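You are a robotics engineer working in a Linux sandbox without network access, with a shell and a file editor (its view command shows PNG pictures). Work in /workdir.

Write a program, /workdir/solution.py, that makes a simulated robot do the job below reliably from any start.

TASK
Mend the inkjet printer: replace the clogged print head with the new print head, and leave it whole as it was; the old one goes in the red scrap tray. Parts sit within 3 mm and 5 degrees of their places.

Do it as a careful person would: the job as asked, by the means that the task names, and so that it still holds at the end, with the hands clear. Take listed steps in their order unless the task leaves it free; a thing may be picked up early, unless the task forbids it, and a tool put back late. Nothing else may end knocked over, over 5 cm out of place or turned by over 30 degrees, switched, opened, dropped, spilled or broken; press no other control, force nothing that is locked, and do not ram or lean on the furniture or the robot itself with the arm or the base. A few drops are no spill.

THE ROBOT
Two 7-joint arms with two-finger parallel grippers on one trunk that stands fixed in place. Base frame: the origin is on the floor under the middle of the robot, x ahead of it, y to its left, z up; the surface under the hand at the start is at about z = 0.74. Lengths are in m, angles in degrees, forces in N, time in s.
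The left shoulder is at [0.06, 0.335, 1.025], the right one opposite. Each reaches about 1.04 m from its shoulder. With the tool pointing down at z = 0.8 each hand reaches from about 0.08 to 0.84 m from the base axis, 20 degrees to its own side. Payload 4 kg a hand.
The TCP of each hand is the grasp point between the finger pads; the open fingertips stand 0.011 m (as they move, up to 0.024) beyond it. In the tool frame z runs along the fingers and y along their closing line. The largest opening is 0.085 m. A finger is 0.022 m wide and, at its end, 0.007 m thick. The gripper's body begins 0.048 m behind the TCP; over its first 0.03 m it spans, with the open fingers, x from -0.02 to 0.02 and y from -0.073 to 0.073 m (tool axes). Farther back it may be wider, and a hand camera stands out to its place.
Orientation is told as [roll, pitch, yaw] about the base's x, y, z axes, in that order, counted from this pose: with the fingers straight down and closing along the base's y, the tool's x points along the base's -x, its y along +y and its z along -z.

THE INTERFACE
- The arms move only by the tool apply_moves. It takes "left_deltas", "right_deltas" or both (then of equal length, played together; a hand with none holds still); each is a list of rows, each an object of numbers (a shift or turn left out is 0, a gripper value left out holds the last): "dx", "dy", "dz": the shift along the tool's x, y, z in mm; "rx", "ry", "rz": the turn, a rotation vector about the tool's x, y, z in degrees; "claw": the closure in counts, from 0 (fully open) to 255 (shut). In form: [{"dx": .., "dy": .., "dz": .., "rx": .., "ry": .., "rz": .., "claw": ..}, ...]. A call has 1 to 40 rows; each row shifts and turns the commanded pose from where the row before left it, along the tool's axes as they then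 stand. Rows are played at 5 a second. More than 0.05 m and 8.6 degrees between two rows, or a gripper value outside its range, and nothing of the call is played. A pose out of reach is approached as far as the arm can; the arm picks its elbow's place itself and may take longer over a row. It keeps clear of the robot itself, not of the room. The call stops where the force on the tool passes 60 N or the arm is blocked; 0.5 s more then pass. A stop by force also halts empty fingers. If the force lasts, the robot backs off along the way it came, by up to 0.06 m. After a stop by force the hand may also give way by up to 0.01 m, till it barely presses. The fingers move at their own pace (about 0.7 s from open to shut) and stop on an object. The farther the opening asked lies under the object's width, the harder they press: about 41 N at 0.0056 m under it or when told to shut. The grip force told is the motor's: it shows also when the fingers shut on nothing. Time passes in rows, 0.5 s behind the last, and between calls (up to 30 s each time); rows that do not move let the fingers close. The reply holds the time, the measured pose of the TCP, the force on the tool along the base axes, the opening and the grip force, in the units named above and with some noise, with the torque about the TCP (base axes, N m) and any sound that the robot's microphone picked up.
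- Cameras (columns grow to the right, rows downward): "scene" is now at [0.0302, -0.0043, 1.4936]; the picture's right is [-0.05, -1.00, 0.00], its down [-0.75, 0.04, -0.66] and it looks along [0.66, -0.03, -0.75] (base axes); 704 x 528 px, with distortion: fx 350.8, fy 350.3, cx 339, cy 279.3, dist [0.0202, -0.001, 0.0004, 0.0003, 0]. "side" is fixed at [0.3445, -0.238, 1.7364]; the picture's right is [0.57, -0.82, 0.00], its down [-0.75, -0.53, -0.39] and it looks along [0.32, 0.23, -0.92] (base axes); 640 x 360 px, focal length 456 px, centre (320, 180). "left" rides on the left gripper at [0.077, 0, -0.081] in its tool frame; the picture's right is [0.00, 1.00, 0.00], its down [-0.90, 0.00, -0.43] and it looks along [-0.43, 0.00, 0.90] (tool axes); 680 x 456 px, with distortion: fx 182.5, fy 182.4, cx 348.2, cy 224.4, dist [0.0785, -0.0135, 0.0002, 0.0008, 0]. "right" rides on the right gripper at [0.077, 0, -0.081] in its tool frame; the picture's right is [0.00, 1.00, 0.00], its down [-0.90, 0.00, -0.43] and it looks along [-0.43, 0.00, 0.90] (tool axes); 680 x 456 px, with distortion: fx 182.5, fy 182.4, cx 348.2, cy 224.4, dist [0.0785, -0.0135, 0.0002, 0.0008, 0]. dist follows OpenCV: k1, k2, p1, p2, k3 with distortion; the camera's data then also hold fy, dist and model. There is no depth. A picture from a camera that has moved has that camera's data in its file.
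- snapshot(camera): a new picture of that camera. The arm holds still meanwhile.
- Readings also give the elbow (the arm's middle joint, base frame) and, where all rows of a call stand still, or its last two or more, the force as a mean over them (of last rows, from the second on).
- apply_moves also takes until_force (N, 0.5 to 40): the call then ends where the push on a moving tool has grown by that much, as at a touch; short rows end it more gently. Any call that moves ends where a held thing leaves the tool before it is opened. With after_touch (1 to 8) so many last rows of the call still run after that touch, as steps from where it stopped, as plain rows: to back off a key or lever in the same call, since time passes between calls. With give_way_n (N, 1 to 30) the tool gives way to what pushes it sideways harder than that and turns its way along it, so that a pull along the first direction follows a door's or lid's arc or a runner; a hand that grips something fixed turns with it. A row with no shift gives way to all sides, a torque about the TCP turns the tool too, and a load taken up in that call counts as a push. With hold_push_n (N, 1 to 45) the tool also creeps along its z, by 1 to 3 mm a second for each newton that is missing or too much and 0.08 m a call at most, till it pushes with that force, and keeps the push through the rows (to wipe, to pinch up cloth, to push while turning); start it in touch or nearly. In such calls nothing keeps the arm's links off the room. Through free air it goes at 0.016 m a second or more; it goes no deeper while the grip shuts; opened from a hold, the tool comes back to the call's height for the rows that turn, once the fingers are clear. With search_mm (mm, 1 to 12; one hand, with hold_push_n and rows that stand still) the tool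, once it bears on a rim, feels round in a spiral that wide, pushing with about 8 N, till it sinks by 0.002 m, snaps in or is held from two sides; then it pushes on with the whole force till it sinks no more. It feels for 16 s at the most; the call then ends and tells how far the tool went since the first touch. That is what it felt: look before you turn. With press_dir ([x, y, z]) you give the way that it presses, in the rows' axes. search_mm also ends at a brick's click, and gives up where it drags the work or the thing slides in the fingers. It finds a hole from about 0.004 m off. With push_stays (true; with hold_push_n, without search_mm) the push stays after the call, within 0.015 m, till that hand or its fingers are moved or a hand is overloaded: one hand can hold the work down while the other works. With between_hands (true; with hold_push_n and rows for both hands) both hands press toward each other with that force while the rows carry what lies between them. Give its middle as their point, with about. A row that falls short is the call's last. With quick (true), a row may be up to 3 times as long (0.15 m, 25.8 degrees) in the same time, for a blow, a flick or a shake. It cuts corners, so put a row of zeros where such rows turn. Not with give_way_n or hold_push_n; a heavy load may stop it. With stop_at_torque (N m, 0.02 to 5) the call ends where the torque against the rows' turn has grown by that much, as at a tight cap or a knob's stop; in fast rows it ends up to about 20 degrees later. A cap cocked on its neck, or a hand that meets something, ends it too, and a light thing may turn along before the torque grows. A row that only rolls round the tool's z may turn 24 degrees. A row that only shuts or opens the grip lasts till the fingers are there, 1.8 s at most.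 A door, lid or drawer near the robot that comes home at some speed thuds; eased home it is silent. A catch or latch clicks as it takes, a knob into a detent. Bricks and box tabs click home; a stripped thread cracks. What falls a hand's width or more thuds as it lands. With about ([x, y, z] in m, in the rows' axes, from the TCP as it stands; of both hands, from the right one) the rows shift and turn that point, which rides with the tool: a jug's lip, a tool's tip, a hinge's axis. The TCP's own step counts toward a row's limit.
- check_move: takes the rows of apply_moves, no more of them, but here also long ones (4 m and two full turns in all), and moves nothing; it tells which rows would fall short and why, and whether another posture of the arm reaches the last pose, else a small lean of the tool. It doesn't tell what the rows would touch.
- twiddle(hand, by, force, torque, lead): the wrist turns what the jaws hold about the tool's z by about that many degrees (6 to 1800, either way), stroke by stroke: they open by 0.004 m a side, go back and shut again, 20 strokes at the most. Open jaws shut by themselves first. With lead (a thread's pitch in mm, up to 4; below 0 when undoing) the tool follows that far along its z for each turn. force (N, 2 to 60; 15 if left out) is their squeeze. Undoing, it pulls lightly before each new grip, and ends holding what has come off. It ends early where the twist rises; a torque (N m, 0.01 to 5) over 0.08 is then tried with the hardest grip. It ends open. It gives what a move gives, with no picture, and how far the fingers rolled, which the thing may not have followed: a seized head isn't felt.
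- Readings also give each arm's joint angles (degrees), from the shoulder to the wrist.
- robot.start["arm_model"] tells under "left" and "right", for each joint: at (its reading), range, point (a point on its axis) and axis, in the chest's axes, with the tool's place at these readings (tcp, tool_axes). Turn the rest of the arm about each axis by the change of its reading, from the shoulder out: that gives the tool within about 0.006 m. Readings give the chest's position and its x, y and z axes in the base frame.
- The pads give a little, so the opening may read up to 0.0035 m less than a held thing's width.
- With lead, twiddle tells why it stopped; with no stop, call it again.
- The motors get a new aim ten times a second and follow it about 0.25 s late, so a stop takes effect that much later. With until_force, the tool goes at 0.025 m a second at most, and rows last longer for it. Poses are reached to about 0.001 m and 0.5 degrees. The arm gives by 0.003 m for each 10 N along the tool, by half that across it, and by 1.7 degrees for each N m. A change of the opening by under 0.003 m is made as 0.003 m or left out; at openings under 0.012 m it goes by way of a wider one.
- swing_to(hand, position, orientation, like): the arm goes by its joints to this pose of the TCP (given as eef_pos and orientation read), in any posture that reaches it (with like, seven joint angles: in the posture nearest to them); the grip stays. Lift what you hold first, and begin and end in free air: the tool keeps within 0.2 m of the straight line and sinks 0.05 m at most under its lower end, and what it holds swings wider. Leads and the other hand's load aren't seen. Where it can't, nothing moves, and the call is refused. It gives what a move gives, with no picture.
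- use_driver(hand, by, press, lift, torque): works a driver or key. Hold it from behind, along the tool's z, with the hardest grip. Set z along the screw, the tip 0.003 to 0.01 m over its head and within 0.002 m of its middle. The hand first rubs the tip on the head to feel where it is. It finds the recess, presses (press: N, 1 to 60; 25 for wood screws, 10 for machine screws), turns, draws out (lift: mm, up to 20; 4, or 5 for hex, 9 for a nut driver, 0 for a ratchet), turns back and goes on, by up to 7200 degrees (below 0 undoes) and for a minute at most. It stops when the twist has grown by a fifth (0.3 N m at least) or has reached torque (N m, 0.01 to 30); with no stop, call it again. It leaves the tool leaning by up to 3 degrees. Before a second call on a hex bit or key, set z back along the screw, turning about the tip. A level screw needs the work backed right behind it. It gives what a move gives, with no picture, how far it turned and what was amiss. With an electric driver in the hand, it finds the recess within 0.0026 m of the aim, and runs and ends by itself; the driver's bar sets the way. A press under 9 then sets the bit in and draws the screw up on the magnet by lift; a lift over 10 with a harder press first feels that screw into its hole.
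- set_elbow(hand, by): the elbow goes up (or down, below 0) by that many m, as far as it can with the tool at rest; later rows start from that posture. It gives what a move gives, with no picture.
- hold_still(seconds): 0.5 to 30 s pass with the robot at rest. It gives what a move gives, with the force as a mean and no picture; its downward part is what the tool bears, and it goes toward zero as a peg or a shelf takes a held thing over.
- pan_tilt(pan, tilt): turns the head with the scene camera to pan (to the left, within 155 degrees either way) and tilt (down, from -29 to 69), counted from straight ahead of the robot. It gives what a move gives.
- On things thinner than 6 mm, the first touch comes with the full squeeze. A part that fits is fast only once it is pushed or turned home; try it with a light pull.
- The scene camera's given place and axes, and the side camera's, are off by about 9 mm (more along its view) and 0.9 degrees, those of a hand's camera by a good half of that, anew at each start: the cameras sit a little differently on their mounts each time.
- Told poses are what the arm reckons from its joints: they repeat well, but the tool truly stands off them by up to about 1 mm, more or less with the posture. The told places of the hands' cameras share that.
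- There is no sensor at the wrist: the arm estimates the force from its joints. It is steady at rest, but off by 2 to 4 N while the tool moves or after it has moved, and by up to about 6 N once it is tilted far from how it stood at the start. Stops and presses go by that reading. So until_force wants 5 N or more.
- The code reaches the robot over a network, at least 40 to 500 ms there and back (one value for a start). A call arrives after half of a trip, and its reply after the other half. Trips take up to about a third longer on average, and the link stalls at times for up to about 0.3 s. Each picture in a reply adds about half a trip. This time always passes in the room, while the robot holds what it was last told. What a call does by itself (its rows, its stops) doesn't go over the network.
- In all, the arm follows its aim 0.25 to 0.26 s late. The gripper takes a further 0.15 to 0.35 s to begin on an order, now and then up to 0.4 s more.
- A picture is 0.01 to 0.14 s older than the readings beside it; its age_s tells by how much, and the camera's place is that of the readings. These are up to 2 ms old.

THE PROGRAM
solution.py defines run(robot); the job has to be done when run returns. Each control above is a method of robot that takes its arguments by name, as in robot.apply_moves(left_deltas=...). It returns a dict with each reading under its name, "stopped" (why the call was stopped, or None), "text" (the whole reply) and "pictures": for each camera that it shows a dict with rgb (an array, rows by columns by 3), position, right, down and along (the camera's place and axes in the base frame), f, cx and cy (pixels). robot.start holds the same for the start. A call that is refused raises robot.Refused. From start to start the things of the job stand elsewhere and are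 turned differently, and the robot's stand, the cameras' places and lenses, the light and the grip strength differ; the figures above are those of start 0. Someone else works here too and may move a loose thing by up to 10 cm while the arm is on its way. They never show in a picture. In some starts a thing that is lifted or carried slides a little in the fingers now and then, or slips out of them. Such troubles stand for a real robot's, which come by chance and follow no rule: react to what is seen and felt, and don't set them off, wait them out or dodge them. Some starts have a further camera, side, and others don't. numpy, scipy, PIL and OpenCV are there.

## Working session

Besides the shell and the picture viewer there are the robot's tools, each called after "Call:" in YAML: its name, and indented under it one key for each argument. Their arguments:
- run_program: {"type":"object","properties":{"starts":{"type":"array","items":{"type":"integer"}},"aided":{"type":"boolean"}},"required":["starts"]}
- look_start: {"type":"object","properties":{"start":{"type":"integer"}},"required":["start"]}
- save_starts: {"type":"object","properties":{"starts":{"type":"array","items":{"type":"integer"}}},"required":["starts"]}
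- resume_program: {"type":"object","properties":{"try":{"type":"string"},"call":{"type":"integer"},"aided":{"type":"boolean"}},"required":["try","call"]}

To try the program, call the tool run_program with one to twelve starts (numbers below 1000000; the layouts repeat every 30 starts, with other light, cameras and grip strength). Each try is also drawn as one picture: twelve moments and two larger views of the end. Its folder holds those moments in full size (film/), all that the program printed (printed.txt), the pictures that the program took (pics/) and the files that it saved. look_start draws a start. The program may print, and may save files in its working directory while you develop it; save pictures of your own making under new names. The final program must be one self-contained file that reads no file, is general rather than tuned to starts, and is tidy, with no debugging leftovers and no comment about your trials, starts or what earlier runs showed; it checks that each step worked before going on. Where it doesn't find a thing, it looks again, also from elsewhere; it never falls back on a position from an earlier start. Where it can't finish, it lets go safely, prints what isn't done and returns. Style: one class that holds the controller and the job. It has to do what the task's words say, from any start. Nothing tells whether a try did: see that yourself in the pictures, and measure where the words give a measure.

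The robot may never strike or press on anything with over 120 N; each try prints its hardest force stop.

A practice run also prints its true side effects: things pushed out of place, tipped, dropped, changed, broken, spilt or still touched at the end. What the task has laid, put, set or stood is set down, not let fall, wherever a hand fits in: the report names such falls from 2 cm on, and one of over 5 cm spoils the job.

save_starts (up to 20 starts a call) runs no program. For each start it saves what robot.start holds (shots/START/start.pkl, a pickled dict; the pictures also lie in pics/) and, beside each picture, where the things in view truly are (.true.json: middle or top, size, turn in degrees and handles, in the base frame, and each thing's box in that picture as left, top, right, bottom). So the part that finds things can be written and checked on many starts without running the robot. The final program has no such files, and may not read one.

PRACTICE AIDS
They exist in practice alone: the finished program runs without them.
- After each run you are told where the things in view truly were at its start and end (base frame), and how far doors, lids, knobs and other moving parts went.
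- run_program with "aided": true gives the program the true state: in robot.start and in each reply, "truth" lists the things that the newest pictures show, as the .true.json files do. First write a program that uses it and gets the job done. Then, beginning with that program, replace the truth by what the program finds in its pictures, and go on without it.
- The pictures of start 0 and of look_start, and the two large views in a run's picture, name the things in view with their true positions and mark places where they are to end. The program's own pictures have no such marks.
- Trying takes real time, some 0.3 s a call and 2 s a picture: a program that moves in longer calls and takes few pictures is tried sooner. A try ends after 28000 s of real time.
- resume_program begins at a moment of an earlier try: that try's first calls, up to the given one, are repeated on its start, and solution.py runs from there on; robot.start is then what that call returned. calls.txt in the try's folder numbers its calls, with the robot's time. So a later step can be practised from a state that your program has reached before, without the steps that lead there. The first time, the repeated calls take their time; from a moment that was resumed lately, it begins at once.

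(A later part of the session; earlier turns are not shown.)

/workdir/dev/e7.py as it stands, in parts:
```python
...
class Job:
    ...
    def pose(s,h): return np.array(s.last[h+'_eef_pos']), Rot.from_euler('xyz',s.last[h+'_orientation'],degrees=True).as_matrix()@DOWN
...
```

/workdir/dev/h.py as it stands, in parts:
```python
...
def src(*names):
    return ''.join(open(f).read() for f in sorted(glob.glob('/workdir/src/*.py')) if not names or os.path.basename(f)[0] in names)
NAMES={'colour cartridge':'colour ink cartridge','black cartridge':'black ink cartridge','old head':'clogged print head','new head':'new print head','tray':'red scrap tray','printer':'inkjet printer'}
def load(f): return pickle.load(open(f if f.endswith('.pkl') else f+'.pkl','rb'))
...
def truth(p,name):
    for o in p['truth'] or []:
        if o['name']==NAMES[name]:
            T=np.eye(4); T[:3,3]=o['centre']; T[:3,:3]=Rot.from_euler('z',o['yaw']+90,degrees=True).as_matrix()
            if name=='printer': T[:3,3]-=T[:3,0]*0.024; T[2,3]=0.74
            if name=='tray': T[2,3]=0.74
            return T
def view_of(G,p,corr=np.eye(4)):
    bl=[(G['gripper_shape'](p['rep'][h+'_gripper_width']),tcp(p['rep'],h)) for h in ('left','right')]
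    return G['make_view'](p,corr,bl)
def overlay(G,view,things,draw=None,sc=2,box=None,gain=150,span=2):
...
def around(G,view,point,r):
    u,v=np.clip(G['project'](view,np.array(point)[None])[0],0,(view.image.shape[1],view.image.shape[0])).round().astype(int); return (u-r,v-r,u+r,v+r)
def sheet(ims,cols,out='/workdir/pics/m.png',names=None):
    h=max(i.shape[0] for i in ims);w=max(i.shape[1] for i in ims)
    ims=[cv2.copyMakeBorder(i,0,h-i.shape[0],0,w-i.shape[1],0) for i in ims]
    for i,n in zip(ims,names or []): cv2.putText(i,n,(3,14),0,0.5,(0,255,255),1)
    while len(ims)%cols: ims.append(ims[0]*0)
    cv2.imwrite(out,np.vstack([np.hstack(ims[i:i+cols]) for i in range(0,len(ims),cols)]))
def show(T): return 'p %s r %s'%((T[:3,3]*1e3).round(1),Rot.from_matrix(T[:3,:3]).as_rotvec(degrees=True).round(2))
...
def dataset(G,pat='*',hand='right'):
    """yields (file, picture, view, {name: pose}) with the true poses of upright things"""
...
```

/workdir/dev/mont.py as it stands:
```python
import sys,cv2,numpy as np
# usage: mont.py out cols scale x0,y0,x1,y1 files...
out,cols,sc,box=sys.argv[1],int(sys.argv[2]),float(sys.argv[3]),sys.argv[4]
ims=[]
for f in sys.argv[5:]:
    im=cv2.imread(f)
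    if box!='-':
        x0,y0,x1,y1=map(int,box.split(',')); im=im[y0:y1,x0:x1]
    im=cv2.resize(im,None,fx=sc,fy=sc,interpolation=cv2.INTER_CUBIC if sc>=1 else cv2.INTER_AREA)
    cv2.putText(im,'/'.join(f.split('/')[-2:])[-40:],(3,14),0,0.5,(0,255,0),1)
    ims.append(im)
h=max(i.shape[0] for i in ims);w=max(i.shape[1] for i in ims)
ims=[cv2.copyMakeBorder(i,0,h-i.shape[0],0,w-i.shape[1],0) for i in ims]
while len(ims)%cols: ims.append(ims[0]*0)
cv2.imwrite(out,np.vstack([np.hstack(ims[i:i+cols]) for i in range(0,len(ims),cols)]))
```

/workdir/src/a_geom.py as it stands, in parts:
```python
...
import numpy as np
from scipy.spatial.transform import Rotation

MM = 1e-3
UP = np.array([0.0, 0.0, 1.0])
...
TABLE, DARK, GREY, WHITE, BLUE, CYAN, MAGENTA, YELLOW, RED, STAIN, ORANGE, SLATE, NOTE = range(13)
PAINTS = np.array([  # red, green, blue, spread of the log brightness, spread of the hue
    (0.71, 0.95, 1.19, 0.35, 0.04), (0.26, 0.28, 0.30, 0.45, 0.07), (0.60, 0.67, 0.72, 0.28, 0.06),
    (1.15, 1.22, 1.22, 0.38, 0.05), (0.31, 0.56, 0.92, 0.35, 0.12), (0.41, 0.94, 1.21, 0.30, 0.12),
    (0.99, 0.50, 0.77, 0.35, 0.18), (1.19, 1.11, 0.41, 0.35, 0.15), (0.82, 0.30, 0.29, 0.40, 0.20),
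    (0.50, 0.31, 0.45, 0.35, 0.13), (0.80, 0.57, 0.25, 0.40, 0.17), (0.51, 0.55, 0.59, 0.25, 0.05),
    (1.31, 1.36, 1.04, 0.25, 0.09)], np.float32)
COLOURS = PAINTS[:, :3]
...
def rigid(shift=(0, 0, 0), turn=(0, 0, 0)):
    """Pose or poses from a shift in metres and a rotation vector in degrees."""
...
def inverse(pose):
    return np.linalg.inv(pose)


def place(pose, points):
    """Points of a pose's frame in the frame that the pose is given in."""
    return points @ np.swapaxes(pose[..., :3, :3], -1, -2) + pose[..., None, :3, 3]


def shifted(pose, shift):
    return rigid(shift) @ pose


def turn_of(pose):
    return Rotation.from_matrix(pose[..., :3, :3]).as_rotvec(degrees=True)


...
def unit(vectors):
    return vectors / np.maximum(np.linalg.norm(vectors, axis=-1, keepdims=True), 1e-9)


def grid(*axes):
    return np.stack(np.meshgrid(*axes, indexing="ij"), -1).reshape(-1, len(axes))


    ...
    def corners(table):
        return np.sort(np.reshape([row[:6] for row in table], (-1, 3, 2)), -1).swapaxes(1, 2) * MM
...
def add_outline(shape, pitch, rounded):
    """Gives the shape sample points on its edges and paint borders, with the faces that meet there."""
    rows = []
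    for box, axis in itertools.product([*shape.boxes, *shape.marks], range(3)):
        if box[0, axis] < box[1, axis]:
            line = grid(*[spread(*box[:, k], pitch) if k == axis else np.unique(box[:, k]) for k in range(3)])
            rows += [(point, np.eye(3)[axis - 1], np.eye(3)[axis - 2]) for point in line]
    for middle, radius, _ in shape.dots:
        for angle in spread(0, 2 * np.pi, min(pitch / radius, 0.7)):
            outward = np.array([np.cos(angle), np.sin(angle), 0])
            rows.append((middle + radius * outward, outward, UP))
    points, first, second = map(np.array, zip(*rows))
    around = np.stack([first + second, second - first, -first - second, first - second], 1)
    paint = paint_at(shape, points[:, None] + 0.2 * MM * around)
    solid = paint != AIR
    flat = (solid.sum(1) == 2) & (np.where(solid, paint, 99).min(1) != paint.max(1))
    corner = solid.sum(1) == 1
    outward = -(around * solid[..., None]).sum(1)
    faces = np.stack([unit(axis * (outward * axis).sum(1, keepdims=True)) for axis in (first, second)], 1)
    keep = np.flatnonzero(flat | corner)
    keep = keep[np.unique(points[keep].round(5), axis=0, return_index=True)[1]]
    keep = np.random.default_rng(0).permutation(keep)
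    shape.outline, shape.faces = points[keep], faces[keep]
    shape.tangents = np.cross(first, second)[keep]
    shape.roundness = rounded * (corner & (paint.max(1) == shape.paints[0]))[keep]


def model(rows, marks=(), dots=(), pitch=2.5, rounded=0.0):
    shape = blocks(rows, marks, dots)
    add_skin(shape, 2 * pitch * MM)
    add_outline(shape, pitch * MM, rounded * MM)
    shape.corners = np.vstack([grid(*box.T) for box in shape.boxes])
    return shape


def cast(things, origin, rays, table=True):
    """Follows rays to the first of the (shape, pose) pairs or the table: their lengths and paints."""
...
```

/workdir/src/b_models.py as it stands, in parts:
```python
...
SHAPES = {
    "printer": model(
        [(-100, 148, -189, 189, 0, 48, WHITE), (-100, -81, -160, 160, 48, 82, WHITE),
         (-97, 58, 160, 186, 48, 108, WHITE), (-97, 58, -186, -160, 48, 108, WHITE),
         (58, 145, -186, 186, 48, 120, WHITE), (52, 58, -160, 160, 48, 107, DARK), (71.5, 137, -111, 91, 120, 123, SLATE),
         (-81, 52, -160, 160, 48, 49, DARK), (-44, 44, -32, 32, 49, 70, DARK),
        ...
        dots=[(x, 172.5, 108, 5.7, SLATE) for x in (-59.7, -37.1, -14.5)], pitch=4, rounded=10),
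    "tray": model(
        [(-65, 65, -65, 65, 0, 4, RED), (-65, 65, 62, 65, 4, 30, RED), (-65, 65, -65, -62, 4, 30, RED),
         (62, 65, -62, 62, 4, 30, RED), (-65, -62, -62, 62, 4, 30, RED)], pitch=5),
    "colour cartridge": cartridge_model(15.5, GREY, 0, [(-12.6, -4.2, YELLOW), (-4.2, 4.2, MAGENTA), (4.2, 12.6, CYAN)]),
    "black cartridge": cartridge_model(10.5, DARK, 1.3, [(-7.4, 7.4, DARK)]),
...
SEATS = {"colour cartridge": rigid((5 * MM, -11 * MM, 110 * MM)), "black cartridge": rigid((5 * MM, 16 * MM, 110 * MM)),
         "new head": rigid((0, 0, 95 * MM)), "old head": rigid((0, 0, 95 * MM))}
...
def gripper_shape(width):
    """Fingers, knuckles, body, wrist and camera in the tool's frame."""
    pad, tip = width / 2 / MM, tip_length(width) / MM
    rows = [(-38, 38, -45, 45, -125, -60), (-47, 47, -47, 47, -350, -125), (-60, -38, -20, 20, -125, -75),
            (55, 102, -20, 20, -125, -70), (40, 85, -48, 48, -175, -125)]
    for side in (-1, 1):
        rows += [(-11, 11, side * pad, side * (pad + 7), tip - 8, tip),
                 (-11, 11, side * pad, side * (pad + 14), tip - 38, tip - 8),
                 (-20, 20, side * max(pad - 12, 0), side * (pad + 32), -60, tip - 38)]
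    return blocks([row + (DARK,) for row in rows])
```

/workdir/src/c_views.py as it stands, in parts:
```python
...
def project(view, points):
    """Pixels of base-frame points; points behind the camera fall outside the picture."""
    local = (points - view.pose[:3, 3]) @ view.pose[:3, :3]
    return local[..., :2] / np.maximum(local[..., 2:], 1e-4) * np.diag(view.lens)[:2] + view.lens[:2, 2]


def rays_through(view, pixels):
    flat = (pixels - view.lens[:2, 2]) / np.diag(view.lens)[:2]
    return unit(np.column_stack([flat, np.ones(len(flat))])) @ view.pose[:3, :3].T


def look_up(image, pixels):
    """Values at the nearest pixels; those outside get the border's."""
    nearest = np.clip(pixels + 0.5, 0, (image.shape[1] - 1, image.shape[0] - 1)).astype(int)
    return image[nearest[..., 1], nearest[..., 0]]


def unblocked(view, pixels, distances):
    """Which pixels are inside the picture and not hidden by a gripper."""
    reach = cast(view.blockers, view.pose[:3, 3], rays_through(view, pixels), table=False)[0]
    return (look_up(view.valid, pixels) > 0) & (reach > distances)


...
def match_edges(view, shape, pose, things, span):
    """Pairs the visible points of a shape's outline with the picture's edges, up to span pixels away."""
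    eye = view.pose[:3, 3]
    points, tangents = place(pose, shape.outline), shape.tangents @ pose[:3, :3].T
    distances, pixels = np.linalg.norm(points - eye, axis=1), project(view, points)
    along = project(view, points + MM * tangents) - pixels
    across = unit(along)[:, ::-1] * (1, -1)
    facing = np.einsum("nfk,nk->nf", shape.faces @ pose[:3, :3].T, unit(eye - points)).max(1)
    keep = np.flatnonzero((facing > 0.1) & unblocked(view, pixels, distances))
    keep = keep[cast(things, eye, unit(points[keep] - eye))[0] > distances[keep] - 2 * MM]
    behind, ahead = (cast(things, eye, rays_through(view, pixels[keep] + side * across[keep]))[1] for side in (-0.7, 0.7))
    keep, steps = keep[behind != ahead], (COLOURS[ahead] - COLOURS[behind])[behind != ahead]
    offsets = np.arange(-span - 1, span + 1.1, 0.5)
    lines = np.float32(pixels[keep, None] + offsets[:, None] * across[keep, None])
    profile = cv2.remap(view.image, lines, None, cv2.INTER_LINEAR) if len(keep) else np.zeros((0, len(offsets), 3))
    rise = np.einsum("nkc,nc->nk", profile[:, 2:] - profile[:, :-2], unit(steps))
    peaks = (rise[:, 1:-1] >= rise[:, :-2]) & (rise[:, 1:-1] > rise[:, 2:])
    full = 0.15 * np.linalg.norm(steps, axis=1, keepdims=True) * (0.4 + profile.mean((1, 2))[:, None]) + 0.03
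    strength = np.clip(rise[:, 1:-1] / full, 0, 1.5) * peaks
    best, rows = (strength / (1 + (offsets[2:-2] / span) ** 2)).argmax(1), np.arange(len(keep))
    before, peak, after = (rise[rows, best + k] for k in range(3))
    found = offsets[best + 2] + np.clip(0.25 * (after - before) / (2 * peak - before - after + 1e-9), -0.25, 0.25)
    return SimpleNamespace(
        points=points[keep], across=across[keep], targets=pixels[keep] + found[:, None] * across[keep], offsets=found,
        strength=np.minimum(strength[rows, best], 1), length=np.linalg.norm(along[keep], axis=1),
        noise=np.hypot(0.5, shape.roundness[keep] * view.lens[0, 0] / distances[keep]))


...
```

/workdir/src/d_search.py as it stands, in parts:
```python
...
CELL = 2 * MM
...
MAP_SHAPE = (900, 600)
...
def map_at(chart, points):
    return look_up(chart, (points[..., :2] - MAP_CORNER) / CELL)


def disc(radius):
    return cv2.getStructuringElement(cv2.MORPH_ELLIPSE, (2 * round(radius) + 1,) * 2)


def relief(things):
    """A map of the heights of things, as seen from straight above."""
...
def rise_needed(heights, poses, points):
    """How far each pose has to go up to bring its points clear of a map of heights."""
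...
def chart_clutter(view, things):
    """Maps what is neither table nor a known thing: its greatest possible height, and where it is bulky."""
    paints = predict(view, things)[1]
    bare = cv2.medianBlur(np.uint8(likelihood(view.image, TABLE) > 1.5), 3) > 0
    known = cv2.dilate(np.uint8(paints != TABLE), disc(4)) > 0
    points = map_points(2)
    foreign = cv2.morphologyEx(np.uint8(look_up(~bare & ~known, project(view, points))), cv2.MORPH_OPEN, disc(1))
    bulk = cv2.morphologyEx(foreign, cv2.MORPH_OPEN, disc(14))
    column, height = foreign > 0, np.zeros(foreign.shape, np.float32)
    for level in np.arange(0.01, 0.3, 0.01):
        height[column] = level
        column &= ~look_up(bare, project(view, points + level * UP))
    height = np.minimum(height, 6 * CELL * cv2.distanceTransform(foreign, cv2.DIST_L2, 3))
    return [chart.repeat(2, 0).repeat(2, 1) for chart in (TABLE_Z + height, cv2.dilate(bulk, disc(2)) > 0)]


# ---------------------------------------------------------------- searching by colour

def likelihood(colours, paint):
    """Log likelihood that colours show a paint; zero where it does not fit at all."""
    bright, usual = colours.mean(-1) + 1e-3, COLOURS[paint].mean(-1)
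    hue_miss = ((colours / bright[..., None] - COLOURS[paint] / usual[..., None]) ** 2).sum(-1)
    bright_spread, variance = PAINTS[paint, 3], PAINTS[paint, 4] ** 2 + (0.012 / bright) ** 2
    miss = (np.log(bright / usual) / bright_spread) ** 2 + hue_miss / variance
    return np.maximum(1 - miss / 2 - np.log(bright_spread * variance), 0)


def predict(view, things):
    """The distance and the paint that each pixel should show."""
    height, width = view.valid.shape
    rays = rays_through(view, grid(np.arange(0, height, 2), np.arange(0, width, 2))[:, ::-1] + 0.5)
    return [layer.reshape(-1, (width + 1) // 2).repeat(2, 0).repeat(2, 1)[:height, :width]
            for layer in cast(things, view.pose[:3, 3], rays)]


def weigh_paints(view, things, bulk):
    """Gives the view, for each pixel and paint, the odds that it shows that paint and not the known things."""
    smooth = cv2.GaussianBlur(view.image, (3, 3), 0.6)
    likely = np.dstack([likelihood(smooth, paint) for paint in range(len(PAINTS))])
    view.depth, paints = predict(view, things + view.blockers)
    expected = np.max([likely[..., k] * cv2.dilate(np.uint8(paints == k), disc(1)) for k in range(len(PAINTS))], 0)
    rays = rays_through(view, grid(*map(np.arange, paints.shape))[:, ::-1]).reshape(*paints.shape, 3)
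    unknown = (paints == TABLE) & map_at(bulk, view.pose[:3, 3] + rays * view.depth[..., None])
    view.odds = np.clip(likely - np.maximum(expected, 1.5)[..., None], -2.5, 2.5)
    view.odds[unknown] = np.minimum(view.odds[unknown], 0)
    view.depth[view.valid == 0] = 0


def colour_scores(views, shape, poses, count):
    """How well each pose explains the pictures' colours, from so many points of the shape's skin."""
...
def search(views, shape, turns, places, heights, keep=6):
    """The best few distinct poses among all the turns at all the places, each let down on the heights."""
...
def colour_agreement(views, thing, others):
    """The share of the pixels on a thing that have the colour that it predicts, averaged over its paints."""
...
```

```bash
cd /workdir; python3 - <<'EOF'
s=open('/workdir/src/b_models.py').read()
a=s.index('    "tray": model('); b=s.index('    "colour cartridge": cart')
s=s[:a]+'''    "tray": model(
        [(-64, 64, -64, 64, 0, 4, RED), (-64, 64, 61, 64, 4, 29, RED), (-64, 64, -64, -61, 4, 29, RED),
         (61, 64, -61, 61, 4, 29, RED), (-64, -61, -61, 61, 4, 29, RED)], pitch=4, rounded=2),
'''+s[b:]
open('/workdir/src/b_models.py','w').write(s)
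s=open('/workdir/src/a_geom.py').read()
s=s.replace("from scipy.spatial.transform","from scipy.spatial import ConvexHull\nfrom scipy.spatial.transform")
s=s.replace('''def model(rows,''','''def resting_turns(corners):
    """The turns that lay a shape on each large face of its hull, the upright one first."""
    hull = ConvexHull(corners)
    sides = corners[hull.simplices[:, 1:]] - corners[hull.simplices[:, :1]]
    normals, face = np.unique(hull.equations[:, :3].round(4) + 0, axis=0, return_inverse=True)
    areas = np.bincount(face.ravel(), np.linalg.norm(np.cross(sides[:, 0], sides[:, 1]), axis=1) / 2)
    normals = np.array(sorted(normals[areas > 700 * MM ** 2], key=lambda normal: normal[2]))
    return rigid(turn=unit(np.cross(normals + (1e-6, 0, 0), -UP)) * np.degrees(np.arccos(-normals[:, 2:])))


def with_yaws(turns, step=15):
    return (rigid(turn=np.arange(0, 360, step)[:, None] * UP)[:, None] @ turns).reshape(-1, 4, 4)


def model(rows,''')
s=s.replace('''    shape.corners = np.vstack([grid(*box.T) for box in shape.boxes])
''','''    shape.corners = np.vstack([grid(*box.T) for box in shape.boxes])
    shape.rests = resting_turns(shape.corners)
''')
open('/workdir/src/a_geom.py','w').write(s)
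s=open('/workdir/src/d_search.py').read()
s=s.replace('''    height = np.minimum(height, 6 * CELL * cv2.distanceTransform(foreign, cv2.DIST_L2, 3))
''','''    beyond_front_edge = np.cumsum(foreign == 0, 1) > 20
    height = np.minimum(height, 6 * CELL * cv2.distanceTransform(foreign, cv2.DIST_L2, 3)) * beyond_front_edge
''')
s+='''

def refine(views, shape, pose, others, slack, spans=(5, 3, 2, 2), axes=np.eye(4)):
    """A sighting of one shape: its pose fitted to the edges, and how far edges and colours bear it out."""
    pivot = shifted(axes, pose[:3, 3] - axes[:3, 3])
    motion, _, edges = fit(views, [(shape, pose)], others, slack, pivot, spans=spans)
    colours = colour_agreement(views, (shape, motion @ pose), others)
    return SimpleNamespace(pose=motion @ pose, edges=edges, colours=colours, sure=edges > 0.5 and colours > 0.5)


def recognise(views, shape, turns, places, heights, others, slack):
    """The best sighting of a shape in weighed views, or None."""
    def best(poses):
        sightings = [refine(views, shape, pose, others, slack) for pose in poses]
        for sighting in sightings:
            sighting.odds = colour_scores(views, shape, sighting.pose[None], 600)[0]
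            sighting.merit = sighting.edges + sighting.colours + 2 * sighting.odds
        return max(sightings, key=lambda sighting: sighting.merit)

    found = best(search(views, shape, turns, places, heights))
    twins = found.pose @ QUARTER_TURNS
    twins = twins[(abs(twins[:, None, 2, :3] - turns[None, :, 2, :3]).max(2) < 0.25).any(1)]
    twins[:, 2, 3] += (found.pose[2, :3] @ shape.corners.T).min() - (twins[:, 2, :3] @ shape.corners.T).min(1)
    twins = twins[np.argsort(-colour_scores(views, shape, twins, 600))[:4]]
    return best([found.pose, *twins])
'''
s=s.replace('''# ---------------------------------------------------------------- searching by colour
''','''# ---------------------------------------------------------------- searching by colour

QUARTER_TURNS = rigid(turn=Rotation.create_group("O").as_rotvec(degrees=True))
ALL_TURNS = rigid(turn=Rotation.random(3000, 0).as_rotvec(degrees=True))

''')
open('/workdir/src/d_search.py','w').write(s)
EOF
cd dev; cat > t9.py <<'EOF'
from h import *
G={}; exec(src('a','b','c','d'),G); globals().update({k:v for k,v in G.items() if k[0]!='_'})
print({n:len(s.rests) for n,s in SHAPES.items()})
C=load('cal'); none=np.zeros(MAP_SHAPE,bool); ims=[]; FLAT=(8,8,1.5,.5,.5,8); FREE=(8,8,8,10,10,10)
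found={}
for d,n,ks,seated in (('011_start18','colour cartridge',(19,20,21),('black cartridge','old head')),('011_start18','black cartridge',(33,34,35),('old head',)),('011_start18','old head',(47,48,49),()),('010_start3','old head',(25,26,27),())):
    ps=[load(glob.glob(f'../runs/{d}/{k}_*.pkl')[0]) for k in ks]; P,mt=C[d]
    vs=[view_of(G,p,mt if p['hand']=='right' else np.eye(4)) for p in ps]
    o=[o for p in ps for o in p['truth'] if o['name']==NAMES[n]][0]; c=np.array(o['centre'])
    others=[(SHAPES['printer'],P)]+[(SHAPES[m],P@SEATS[m]) for m in seated]+[(SHAPES[m],T) for (dd,m),T in found.items() if dd==d]
    T=[truth(p,'tray') for p in ps if truth(p,'tray') is not None]
    if T: others.append((SHAPES['tray'],T[0]))
    t=time.time(); H=relief(others)
    for v in vs: weigh_paints(v,others,none)
    pl=grid(*[np.arange(-.13,.13,.006)]*2)+c[:2]+(.03,-.04); print(d,n,ps[0]['hand'],o['centre'],o['yaw'],o['tilt'],'prep %.1f'%(time.time()-t))
    for tag,views,turns,slack in (('one',vs[:1],with_yaws(SHAPES[n].rests),FLAT),('flat',vs,with_yaws(SHAPES[n].rests),FLAT),('all',vs,ALL_TURNS,FREE)):
        t=time.time(); r=recognise(views,SHAPES[n],turns,pl,H,others,slack)
        print('  ',tag,show(r.pose),'e %.2f c %.2f o %.2f t %.1f'%(r.edges,r.colours,r.odds,time.time()-t))
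        if tag=='flat': r2=refine(vs,SHAPES[n],r.pose,others,FREE); print('   freed',show(r2.pose),'e %.2f c %.2f'%(r2.edges,r2.colours))
    found[d,n]=r.pose
    ims+=[overlay(G,v,others+[(SHAPES[n],r.pose)],[(SHAPES[n],r.pose)],sc=2,box=around(G,v,c,60)) for v in vs]
sheet(ims,6)
EOF
python3 t9.py | sed 's/  */ /g'
```

```text
{'printer': 20, 'tray': 6, 'colour cartridge': 6, 'black cartridge': 6, 'new head': 6, 'old head': 6}
011_start18 colour cartridge right [0.412, -0.112, 0.766] 25.0 0 prep 1.4
 one p [ 412.8 -110.6 762.9] r [ -0.22 0.02 115.29] e 0.68 c 0.80 o 0.25 t 0.6
 flat p [ 412.8 -111.8 765.5] r [ -0.69 -0.36 115.87] e 0.63 c 0.81 o 0.26 t 1.3
 freed p [ 414.5 -111.6 765. ] r [ -5.05 -2.89 115.67] e 0.72 c 0.89
 all p [ 414.5 -111.6 764.9] r [ -5.13 -2.89 115.69] e 0.72 c 0.89 o 0.24 t 2.9
011_start18 black cartridge right [0.54, -0.256, 0.798] 167.0 90 prep 1.4
 one p [ 506. -216. 817.] r [-100.84 -41.77 -100.84] e 0.00 c 1.00 o 0.00 t 0.5
 flat p [ 487.1 -255.5 801.1] r [-68.91 -69.87 69.87] e 0.44 c 1.00 o 0.09 t 1.2
 freed p [ 487.1 -255.7 801.1] r [-68.51 -70.09 70.34] e 0.46 c 1.00
 all p [ 484.3 -262.7 799.9] r [-46.9 -48.04 78.67] e 0.77 c 0.99 o 0.11 t 2.8
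011_start18 old head right [0.523, -0.141, 0.865] -105.0 0 prep 1.3
 one p [565.8 -66.9 840.8] r [-108.72 108.7 31.93] e 0.21 c 0.98 o -0.00 t 0.5
 flat p [ 645.1 -293.9 893.6] r [-79.74 61.87 79.74] e 0.17 c 0.75 o 0.00 t 1.3
 freed p [ 645.3 -293.9 893.7] r [-79.68 62.02 79.72] e 0.19 c 0.78
 all p [ 523.3 -140.9 864.8] r [ 0.78 0.13 -15.43] e 0.64 c 0.90 o 0.18 t 3.3
010_start3 old head scene [0.424, 0.044, 0.765] -90.0 0 prep 1.3
 one p [557. -35.7 856. ] r [ -1.46 147.26 0.36] e 0.69 c 1.00 o 0.10 t 0.5
 flat p [ 580.7 -120.6 844.1] r [ 93.19 119.89 -27.37] e 0.20 c 0.91 o -0.01 t 1.1
 freed p [ 581.2 -118.3 844. ] r [ 83.14 115.19 -30.61] e 0.28 c 0.71
 all p [ 582. -126. 859.6] r [ 87.53 108.93 26.89] e 0.00 c 1.00 o -0.00 t 3.0
```

View /workdir/pics/m.png

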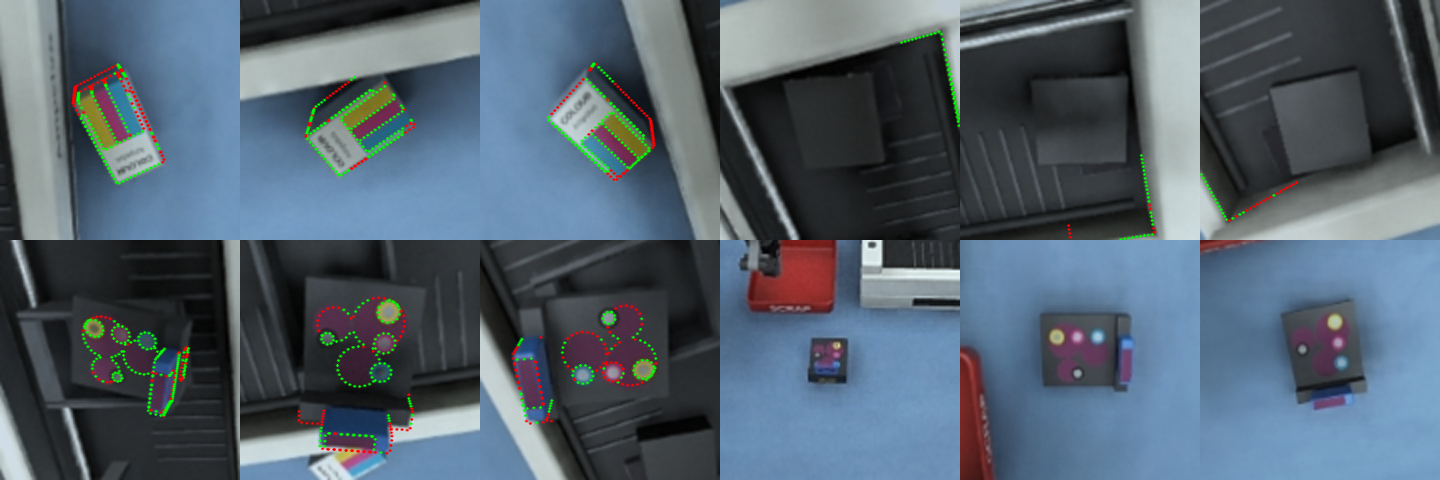

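```bash
cd /workdir; python3 dev/mont.py pics/n.png 3 0.7 - runs/011_start18/3[345]_*.png runs/010_start3/2[4-6]_*.png
```

```text
(no output)
```

View /workdir/pics/n.png

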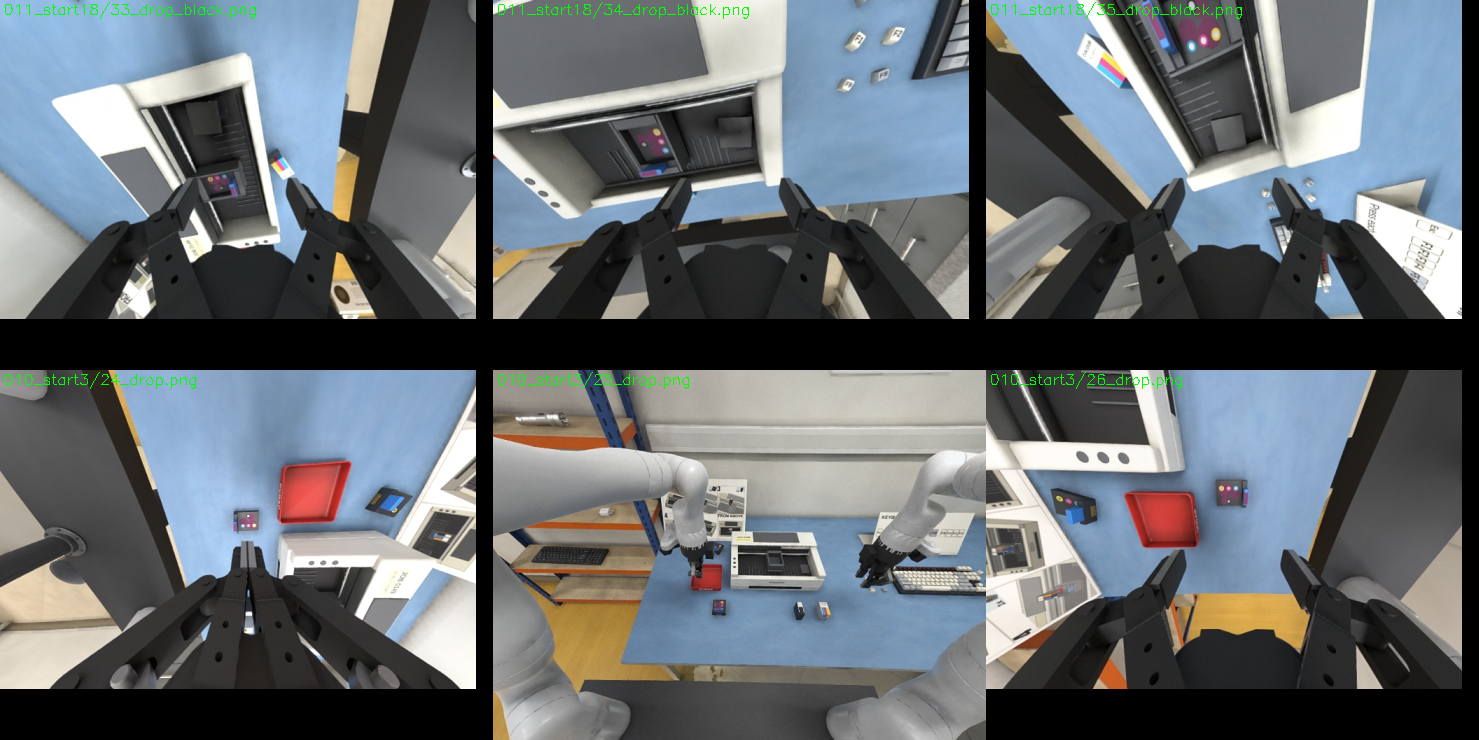

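```bash
cd /workdir; python3 - <<'EOF'
s=open('/workdir/src/c_views.py').read()
s=s.replace('''    keep, steps = keep[behind != ahead], (COLOURS[ahead] - COLOURS[behind])[behind != ahead]
''','''    usable = (behind != ahead) | ((shape.roundness[keep] == 0) & (shape.faces[keep, 0] != shape.faces[keep, 1]).any(1))
    keep, plain = keep[usable], (behind == ahead)[usable]
    steps = (COLOURS[ahead] - COLOURS[behind])[usable] + 0.05 * plain[:, None]
''')
s=s.replace('''    peaks = (rise''','''    rise[plain] = abs(rise[plain])
    peaks = (rise''')
s=s.replace('''strength=np.minimum(strength[rows, best], 1), length=np.linalg.norm(along[keep], axis=1),
        noise=np.hypot(0.5, shape''','''strength=np.minimum(strength[rows, best], 1), length=np.linalg.norm(along[keep], axis=1) * (1 - 0.5 * plain),
        noise=np.hypot(0.5 + 0.2 * plain, shape''')
open('/workdir/src/c_views.py','w').write(s)

s=open('/workdir/src/a_geom.py').read()
s=s.replace('''    keep = np.flatnonzero(flat | corner)
''','''    faces[flat] = unit(outward[flat])[:, None]
    keep = np.flatnonzero(flat | corner)
''')
open('/workdir/src/a_geom.py','w').write(s)

s=open('/workdir/src/d_search.py').read()
a=s.index('def likelihood('); b=s.index('def predict')
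s=s[:a]+'''def likelihoods(colours):
    """For each colour and paint, the log likelihood against the best fitting paint: from -4 to 0."""
    bright, usual = colours.mean(-1, keepdims=True) + 1e-3, COLOURS.mean(1)
    hue, hues = colours / bright, COLOURS / usual[:, None]
    hue_miss = (hue ** 2).sum(-1, keepdims=True) - 2 * hue @ hues.T + (hues ** 2).sum(1)
    brighter = np.log(bright / usual) / PAINTS[:, 3]
    variance = PAINTS[:, 4] ** 2 + (0.012 / bright) ** 2
    likely = -0.5 * (np.maximum(brighter, -brighter / 1.6) ** 2 + hue_miss / variance) - np.log(PAINTS[:, 3] * variance)
    return np.maximum(likely - np.maximum(likely.max(-1, keepdims=True), 1), -4)


'''+s[b:]
s=s.replace("likelihood(view.image, TABLE) > 1.5","likelihoods(view.image)[..., TABLE] > -2")
a=s.index('def weigh_paints('); b=s.index('def refine')
s=s[:a]+'''def weigh(view, things, bulk):
    """Gives the view its evidence of something besides the known things: odds for each paint, and edges by direction."""
    smooth = cv2.GaussianBlur(view.image, (3, 3), 0.6)
    likely = likelihoods(smooth)
    view.depth, paints = predict(view, things + view.blockers)
    expected = np.max([np.where(cv2.dilate(np.uint8(paints == k), disc(2)), likely[..., k], -3) for k in range(len(PAINTS))], 0)
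    rays = rays_through(view, grid(*map(np.arange, paints.shape))[:, ::-1]).reshape(*paints.shape, 3)
    unknown = (paints == TABLE) & map_at(bulk, view.pose[:3, 3] + rays * view.depth[..., None])
    view.odds = (likely - np.where(unknown, 0, expected)[..., None]).astype(np.float32)
    view.depth[view.valid == 0] = 0
    jumps = cv2.morphologyEx(np.float32(paints + np.log(view.depth + MM)), cv2.MORPH_GRADIENT, disc(2)) > 0.08
    grey = np.log(smooth.mean(2) + 0.1)
    slope = (cv2.Sobel(grey, cv2.CV_32F, 1, 0) + 1j * cv2.Sobel(grey, cv2.CV_32F, 0, 1)) * ~(jumps | unknown)
    turned = slope[..., None] * np.exp(-1j * np.pi / 8 * np.arange(8))
    edges = cv2.dilate(np.float32(np.clip(2.5 * (abs(turned.real) - 2 * abs(turned.imag)) - 0.3, 0, 1)), disc(1))
    view.edges = cv2.GaussianBlur(edges, (0, 0), 1.2) - cv2.blur(edges, (25, 25))


def glimpse(view, points):
    """The flat index of each point's pixel, and whether the point lies before the known things."""
    index = look_up(np.arange(view.depth.size).reshape(view.depth.shape), project(view, points))
    rays = points - view.pose[:3, 3]
    return index, np.einsum("...c,...c", rays, rays) < (view.depth.ravel()[index] + 5 * MM) ** 2


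def evidence(views, shape, poses, count):
    """How well each pose explains weighed views, from so many points of the shape's skin and of its outline."""
    scores = []
    for chunk in np.array_split(poses, len(poses) * count // 50000 + 1):
        skin, outline, score = place(chunk, shape.skin[:count]), place(chunk, shape.outline[:count]), 0
        nudged = place(chunk, shape.outline[:count] + MM * shape.tangents[:count])
        for view in views:
            eyes = unit(np.einsum("nij,ni->nj", chunk[:, :3, :3], view.pose[:3, 3] - chunk[:, :3, 3]))
            index, seen = glimpse(view, skin)
            odds = view.odds.ravel()[index * len(PAINTS) + shape.skin_paints[:count]]
            score = score + (np.maximum(eyes @ shape.normals[:count].T, 0) * seen * odds).mean(1)
            index, seen = glimpse(view, outline)
            along = project(view, nudged) - project(view, outline)
            direction = np.int64(np.arctan2(along[..., 1], along[..., 0]) * 8 / np.pi + 12.5) % 8
            facing = np.maximum(eyes @ shape.faces[:count, 0].T, eyes @ shape.faces[:count, 1].T) > 0.05
            score = score + (facing * seen * view.edges.ravel()[index * 8 + direction]).mean(1)
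        scores.append(score / len(views))
    return np.concatenate(scores)


def search(views, shape, turns, places, heights, keep=8):
    """The best few distinct poses among the turns at the places, each let down on the heights."""
    ball = shape.skin[:100] * np.linspace(0.3, 0.9, 100)[:, None]
    middles = rigid(np.column_stack([places, np.zeros(len(places))]))
    middles[:, 2, 3] = rise_needed(heights, middles, ball)
    promise = 0
    for view in views:
        index, seen = glimpse(view, place(middles, ball))
        promise += (view.odds[..., np.unique(shape.skin_paints)].max(2).clip(0).ravel()[index] * seen).mean(1)
    places = places[np.argsort(-promise)[:200000 // len(turns)]]
    poses = np.repeat(turns, len(places), 0)
    poses[:, :2, 3] = np.tile(places, (len(turns), 1))
    poses[:, 2, 3] = rise_needed(heights, poses, 0.9 * np.vstack([shape.corners, shape.skin[:60]]))
    poses[:, 2, 3] -= 0.1 * (poses[:, 2, :3] @ shape.corners.T).min(1)
    for count, share in ((25, 20000), (90, 1500), (500, 500)):
        poses = poses[np.argsort(-evidence(views, shape, poses, count))[:share]]
    kept = []
    while len(poses) and len(kept) < keep:
        kept.append(poses[0])
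        far = np.linalg.norm(poses[:, :3, 3] - poses[0, :3, 3], axis=1) > 0.015
        poses = poses[far | (np.linalg.norm(turn_of(inverse(poses[0]) @ poses), axis=1) > 30)]
    return kept


def colour_agreement(views, thing, others):
    """The share of a thing's visible skin that has its own paint in the pictures; rare paints count more."""
    (shape, pose), fits, paints = thing, [[0.0]], [[TABLE]]
    points = place(pose, shape.skin[:700])
    for view in views:
        eye = view.pose[:3, 3]
        pixels, distances = project(view, points), np.linalg.norm(points - eye, axis=1)
        seen = unblocked(view, pixels, distances) & (cast([thing] + others, eye, unit(points - eye))[0] > distances - MM)
        seen &= (shape.normals[:700] @ pose[:3, :3].T * unit(eye - points)).sum(1) > 0.2
        paints.append(shape.skin_paints[:700][seen])
        likely = likelihoods(look_up(view.image, pixels[seen]))[np.arange(seen.sum()), paints[-1]]
        fits.append(np.minimum((likely + 4) / 3, 1))
    fits, paints = np.concatenate(fits), np.concatenate(paints)
    return np.average(fits, weights=np.bincount(paints)[paints] ** -0.5)


'''+s[b:]
s=s.replace("colour_scores(","evidence(")
open('/workdir/src/d_search.py','w').write(s)
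EOF
cd dev; sed -i 's/weigh_paints/weigh/g' t7.py t9.py; sed -i "s/(25,26,27),())/(26,27,28),())/" t9.py; python3 t9.py | sed 's/  */ /g'; python3 lines.py 3 printer | egrep -v 'dot|120\.|123\.|108\.'
```

```text
{'printer': 20, 'tray': 6, 'colour cartridge': 6, 'black cartridge': 6, 'new head': 6, 'old head': 6}
011_start18 colour cartridge right [0.412, -0.112, 0.766] 25.0 0 prep 1.3
 one p [ 412.8 -110.7 763. ] r [ -0.19 0.06 115.51] e 0.71 c 0.75 o 0.65 t 2.0
 flat p [ 412.8 -111.8 765.6] r [ -0.88 -0.33 115.81] e 0.64 c 0.78 o 0.59 t 4.7
 freed p [ 414.4 -111.6 764.9] r [ -4.83 -2.93 115.69] e 0.72 c 0.86
 all p [ 414.4 -111.6 764.9] r [ -4.91 -2.9 115.72] e 0.72 c 0.86 o 0.49 t 4.5
011_start18 black cartridge right [0.54, -0.256, 0.798] 167.0 90 prep 1.3
 one p [ 500.7 -222.3 817.6] r [ 127.07 -0.48 -127.24] e 0.76 c 0.92 o 0.25 t 1.9
 flat p [ 540.5 -255.9 798. ] r [72.88 63.23 63.28] e 0.65 c 0.82 o 0.33 t 4.6
 freed p [ 541.1 -256. 796.2] r [71.04 61.05 65.09] e 0.70 c 0.70
 all p [ 537.3 -254.2 811.6] r [-14.65 119.19 97.68] e 0.60 c 0.86 o 0.18 t 4.3
011_start18 old head right [0.523, -0.141, 0.865] -105.0 0 prep 1.2
 one p [ 523.2 -141.1 865.2] r [ 0.36 0.47 -14.92] e 0.78 c 0.87 o 0.40 t 2.1
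 flat p [ 523.3 -140.8 864.9] r [ 0.17 0.29 -15.12] e 0.68 c 0.86 o 0.43 t 5.0
 freed p [ 523.3 -140.8 864.9] r [ 0.24 0.33 -15.17] e 0.68 c 0.86
 all p [ 523.3 -140.8 864.9] r [ 0.23 0.38 -15.16] e 0.69 c 0.86 o 0.43 t 4.6
010_start3 old head left [0.424, 0.044, 0.765] -90.0 0 prep 1.1
 one p [421.7 40.5 763.7] r [ 0.01 0.13 -0. ] e 0.74 c 0.66 o 0.61 t 1.9
 flat p [427.3 41. 763.4] r [ 0.11 -0.12 0.36] e 0.44 c 0.60 o 0.33 t 4.5
 freed p [426.2 40.7 759.9] r [ 3.07 -1.15 -0.62] e 0.42 c 0.60
 all p [423.4 42.2 752.8] r [ 2.82 2.2 -0.06] e 0.45 c 0.66 o 0.41 t 4.3
printer
x [-27. 100.] n 330 off [ 0.7 -2.6] sd [0.2 0.9] inl 0.85 str 0.99
x [-32. 100.] n 667 off [ 0.2 -0.5] sd [0.1 0.5] inl 0.87 str 0.99
x [ 27. 100.] n 174 off [ 1.7 -0.8] sd [0.2 0.9] inl 0.76 str 1.00
x [ 32. 100.] n 425 off [-0.2 -0.4] sd [0.1 0.4] inl 0.86 str 0.99
y [-100.    0.] n 80 off [0. 0.] sd [2.  3.1] inl 0.99 str 1.00
y [-100.   26.] n 56 off [1.5 1. ] sd [2.1 3. ] inl 1.00 str 1.00
y [-100.    8.] n 56 off [0.7 0.5] sd [2.  3.1] inl 1.00 str 1.00
y [-100.   82.] n 3083 off [ 0.6 -0.7] sd [0.2 0.3] inl 0.91 str 1.00
y [-33. 100.] n 151 off [-0.8  0.6] sd [0.2 0.8] inl 0.68 str 0.96
y [-44. 100.] n 643 off [ 0.1 -0.8] sd [0.2 0.5] inl 0.91 str 0.99
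y [-81.  82.] n 270 off [ 0.6 -3.9] sd [0.2 0.5] inl 0.64 str 0.91
y [ 33. 100.] n 360 off [-0.7 -0.7] sd [0.2 1.3] inl 0.73 str 0.99
y [ 44. 100.] n 615 off [-0.1 -0.1] sd [0.1 0.8] inl 0.82 str 0.99
y [ 52. 107.] n 3038 off [-0.2  0.2] sd [0.1 0.3] inl 0.48 str 0.94
z [-44. -32.] n 191 off [0.5 0.4] sd [0.5 0.5] inl 0.65 str 0.98
z [-44.  32.] n 152 off [ 0.  -0.6] sd [1.4 1. ] inl 0.69 str 0.99
z [ -97. -160.] n 197 off [ 1.  -2.3] sd [1.3 1.3] inl 0.41 str 0.71
z [-97. 160.] n 199 off [-0.   2.2] sd [1.2 1.1] inl 0.30 str 0.64
z [ 44. -32.] n 180 off [0.2 0.4] sd [0.4 0.4] inl 0.56 str 0.92
z [44. 32.] n 132 off [ 1.2 -0.1] sd [1.  1.9] inl 0.37 str 0.91
z [ 58. 186.] n 40 off [ 2.6 -0.1] sd [1.  2.1] inl 0.68 str 0.94
```

```bash
cd /workdir; python3 - <<'EOF'
s=open('/workdir/src/b_models.py').read()
s=s.replace('''                 (-20, 20, side * max(pad - 12, 0), side * (pad + 32), -60, tip - 38)]
''','''                 (-19, 19, side * max(pad - 12, 0), side * (pad + 26), -48, tip - 38),
                 (-14, 14, side * (pad + 26), side * (48 + pad / 2), -48, tip - 56),
                 (-20, 20, 0, side * (63 + pad / 4), -95, -48)]
''').replace("(-38, 38, -45, 45, -125, -60)","(-38, 38, -42, 42, -125, -78)")
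open('/workdir/src/b_models.py','w').write(s)
EOF
cd dev; cat > t10.py <<'EOF'
from h import *
G={}; exec(src('a','b','c','d'),G); globals().update({k:v for k,v in G.items() if k[0]!='_'})
ims=[];want=['start4/02_cal','start4/09_held_colour','start4/34_held_new','start4/32_above_new']
for f,p,v,K in dataset(G,'*'):
    if f in want:
        h,w=v.valid.shape; px=grid(np.arange(h),np.arange(w))[:,::-1]*1.
        m=np.uint8(unblocked(v,px,np.full(len(px),9.)).reshape(h,w)); im=np.clip(v.image[...,::-1]*200,0,255).astype(np.uint8)
        im[cv2.morphologyEx(m,cv2.MORPH_GRADIENT,np.ones((2,2)))>0]=(0,255,0); ims.append(im[150:])
p=load('../runs/010_start8/06_hold'); v=view_of(G,p); P=load('cal')['010_start8'][0]
_,mt,_=fit([v],[(SHAPES['printer'],P)],[],(0,)*6,P,(8,8,15,.9,.9,.9),spans=(12,8,5,3,2,2)); v.pose=v.pose@mt
h,w=v.valid.shape; px=grid(np.arange(100*3,330*3),np.arange(220*3,460*3))[:,::-1]/3
m=np.uint8(unblocked(v,px,np.full(len(px),9.)).reshape(690,720)); im=cv2.remap(np.clip(v.image[...,::-1]*170,0,255).astype(np.uint8),np.float32(px.reshape(690,720,2)),None,cv2.INTER_CUBIC)
im[cv2.morphologyEx(m,cv2.MORPH_GRADIENT,np.ones((2,2)))>0]=(0,255,0)
a=np.vstack([np.hstack(ims[:2]),np.hstack(ims[2:])]); cv2.imwrite('../pics/m.png',cv2.resize(np.hstack([a,im[:a.shape[0]]]),None,fx=.8,fy=.8,interpolation=cv2.INTER_AREA))
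EOF
python3 t10.py && echo ok
```

```text
ok
```

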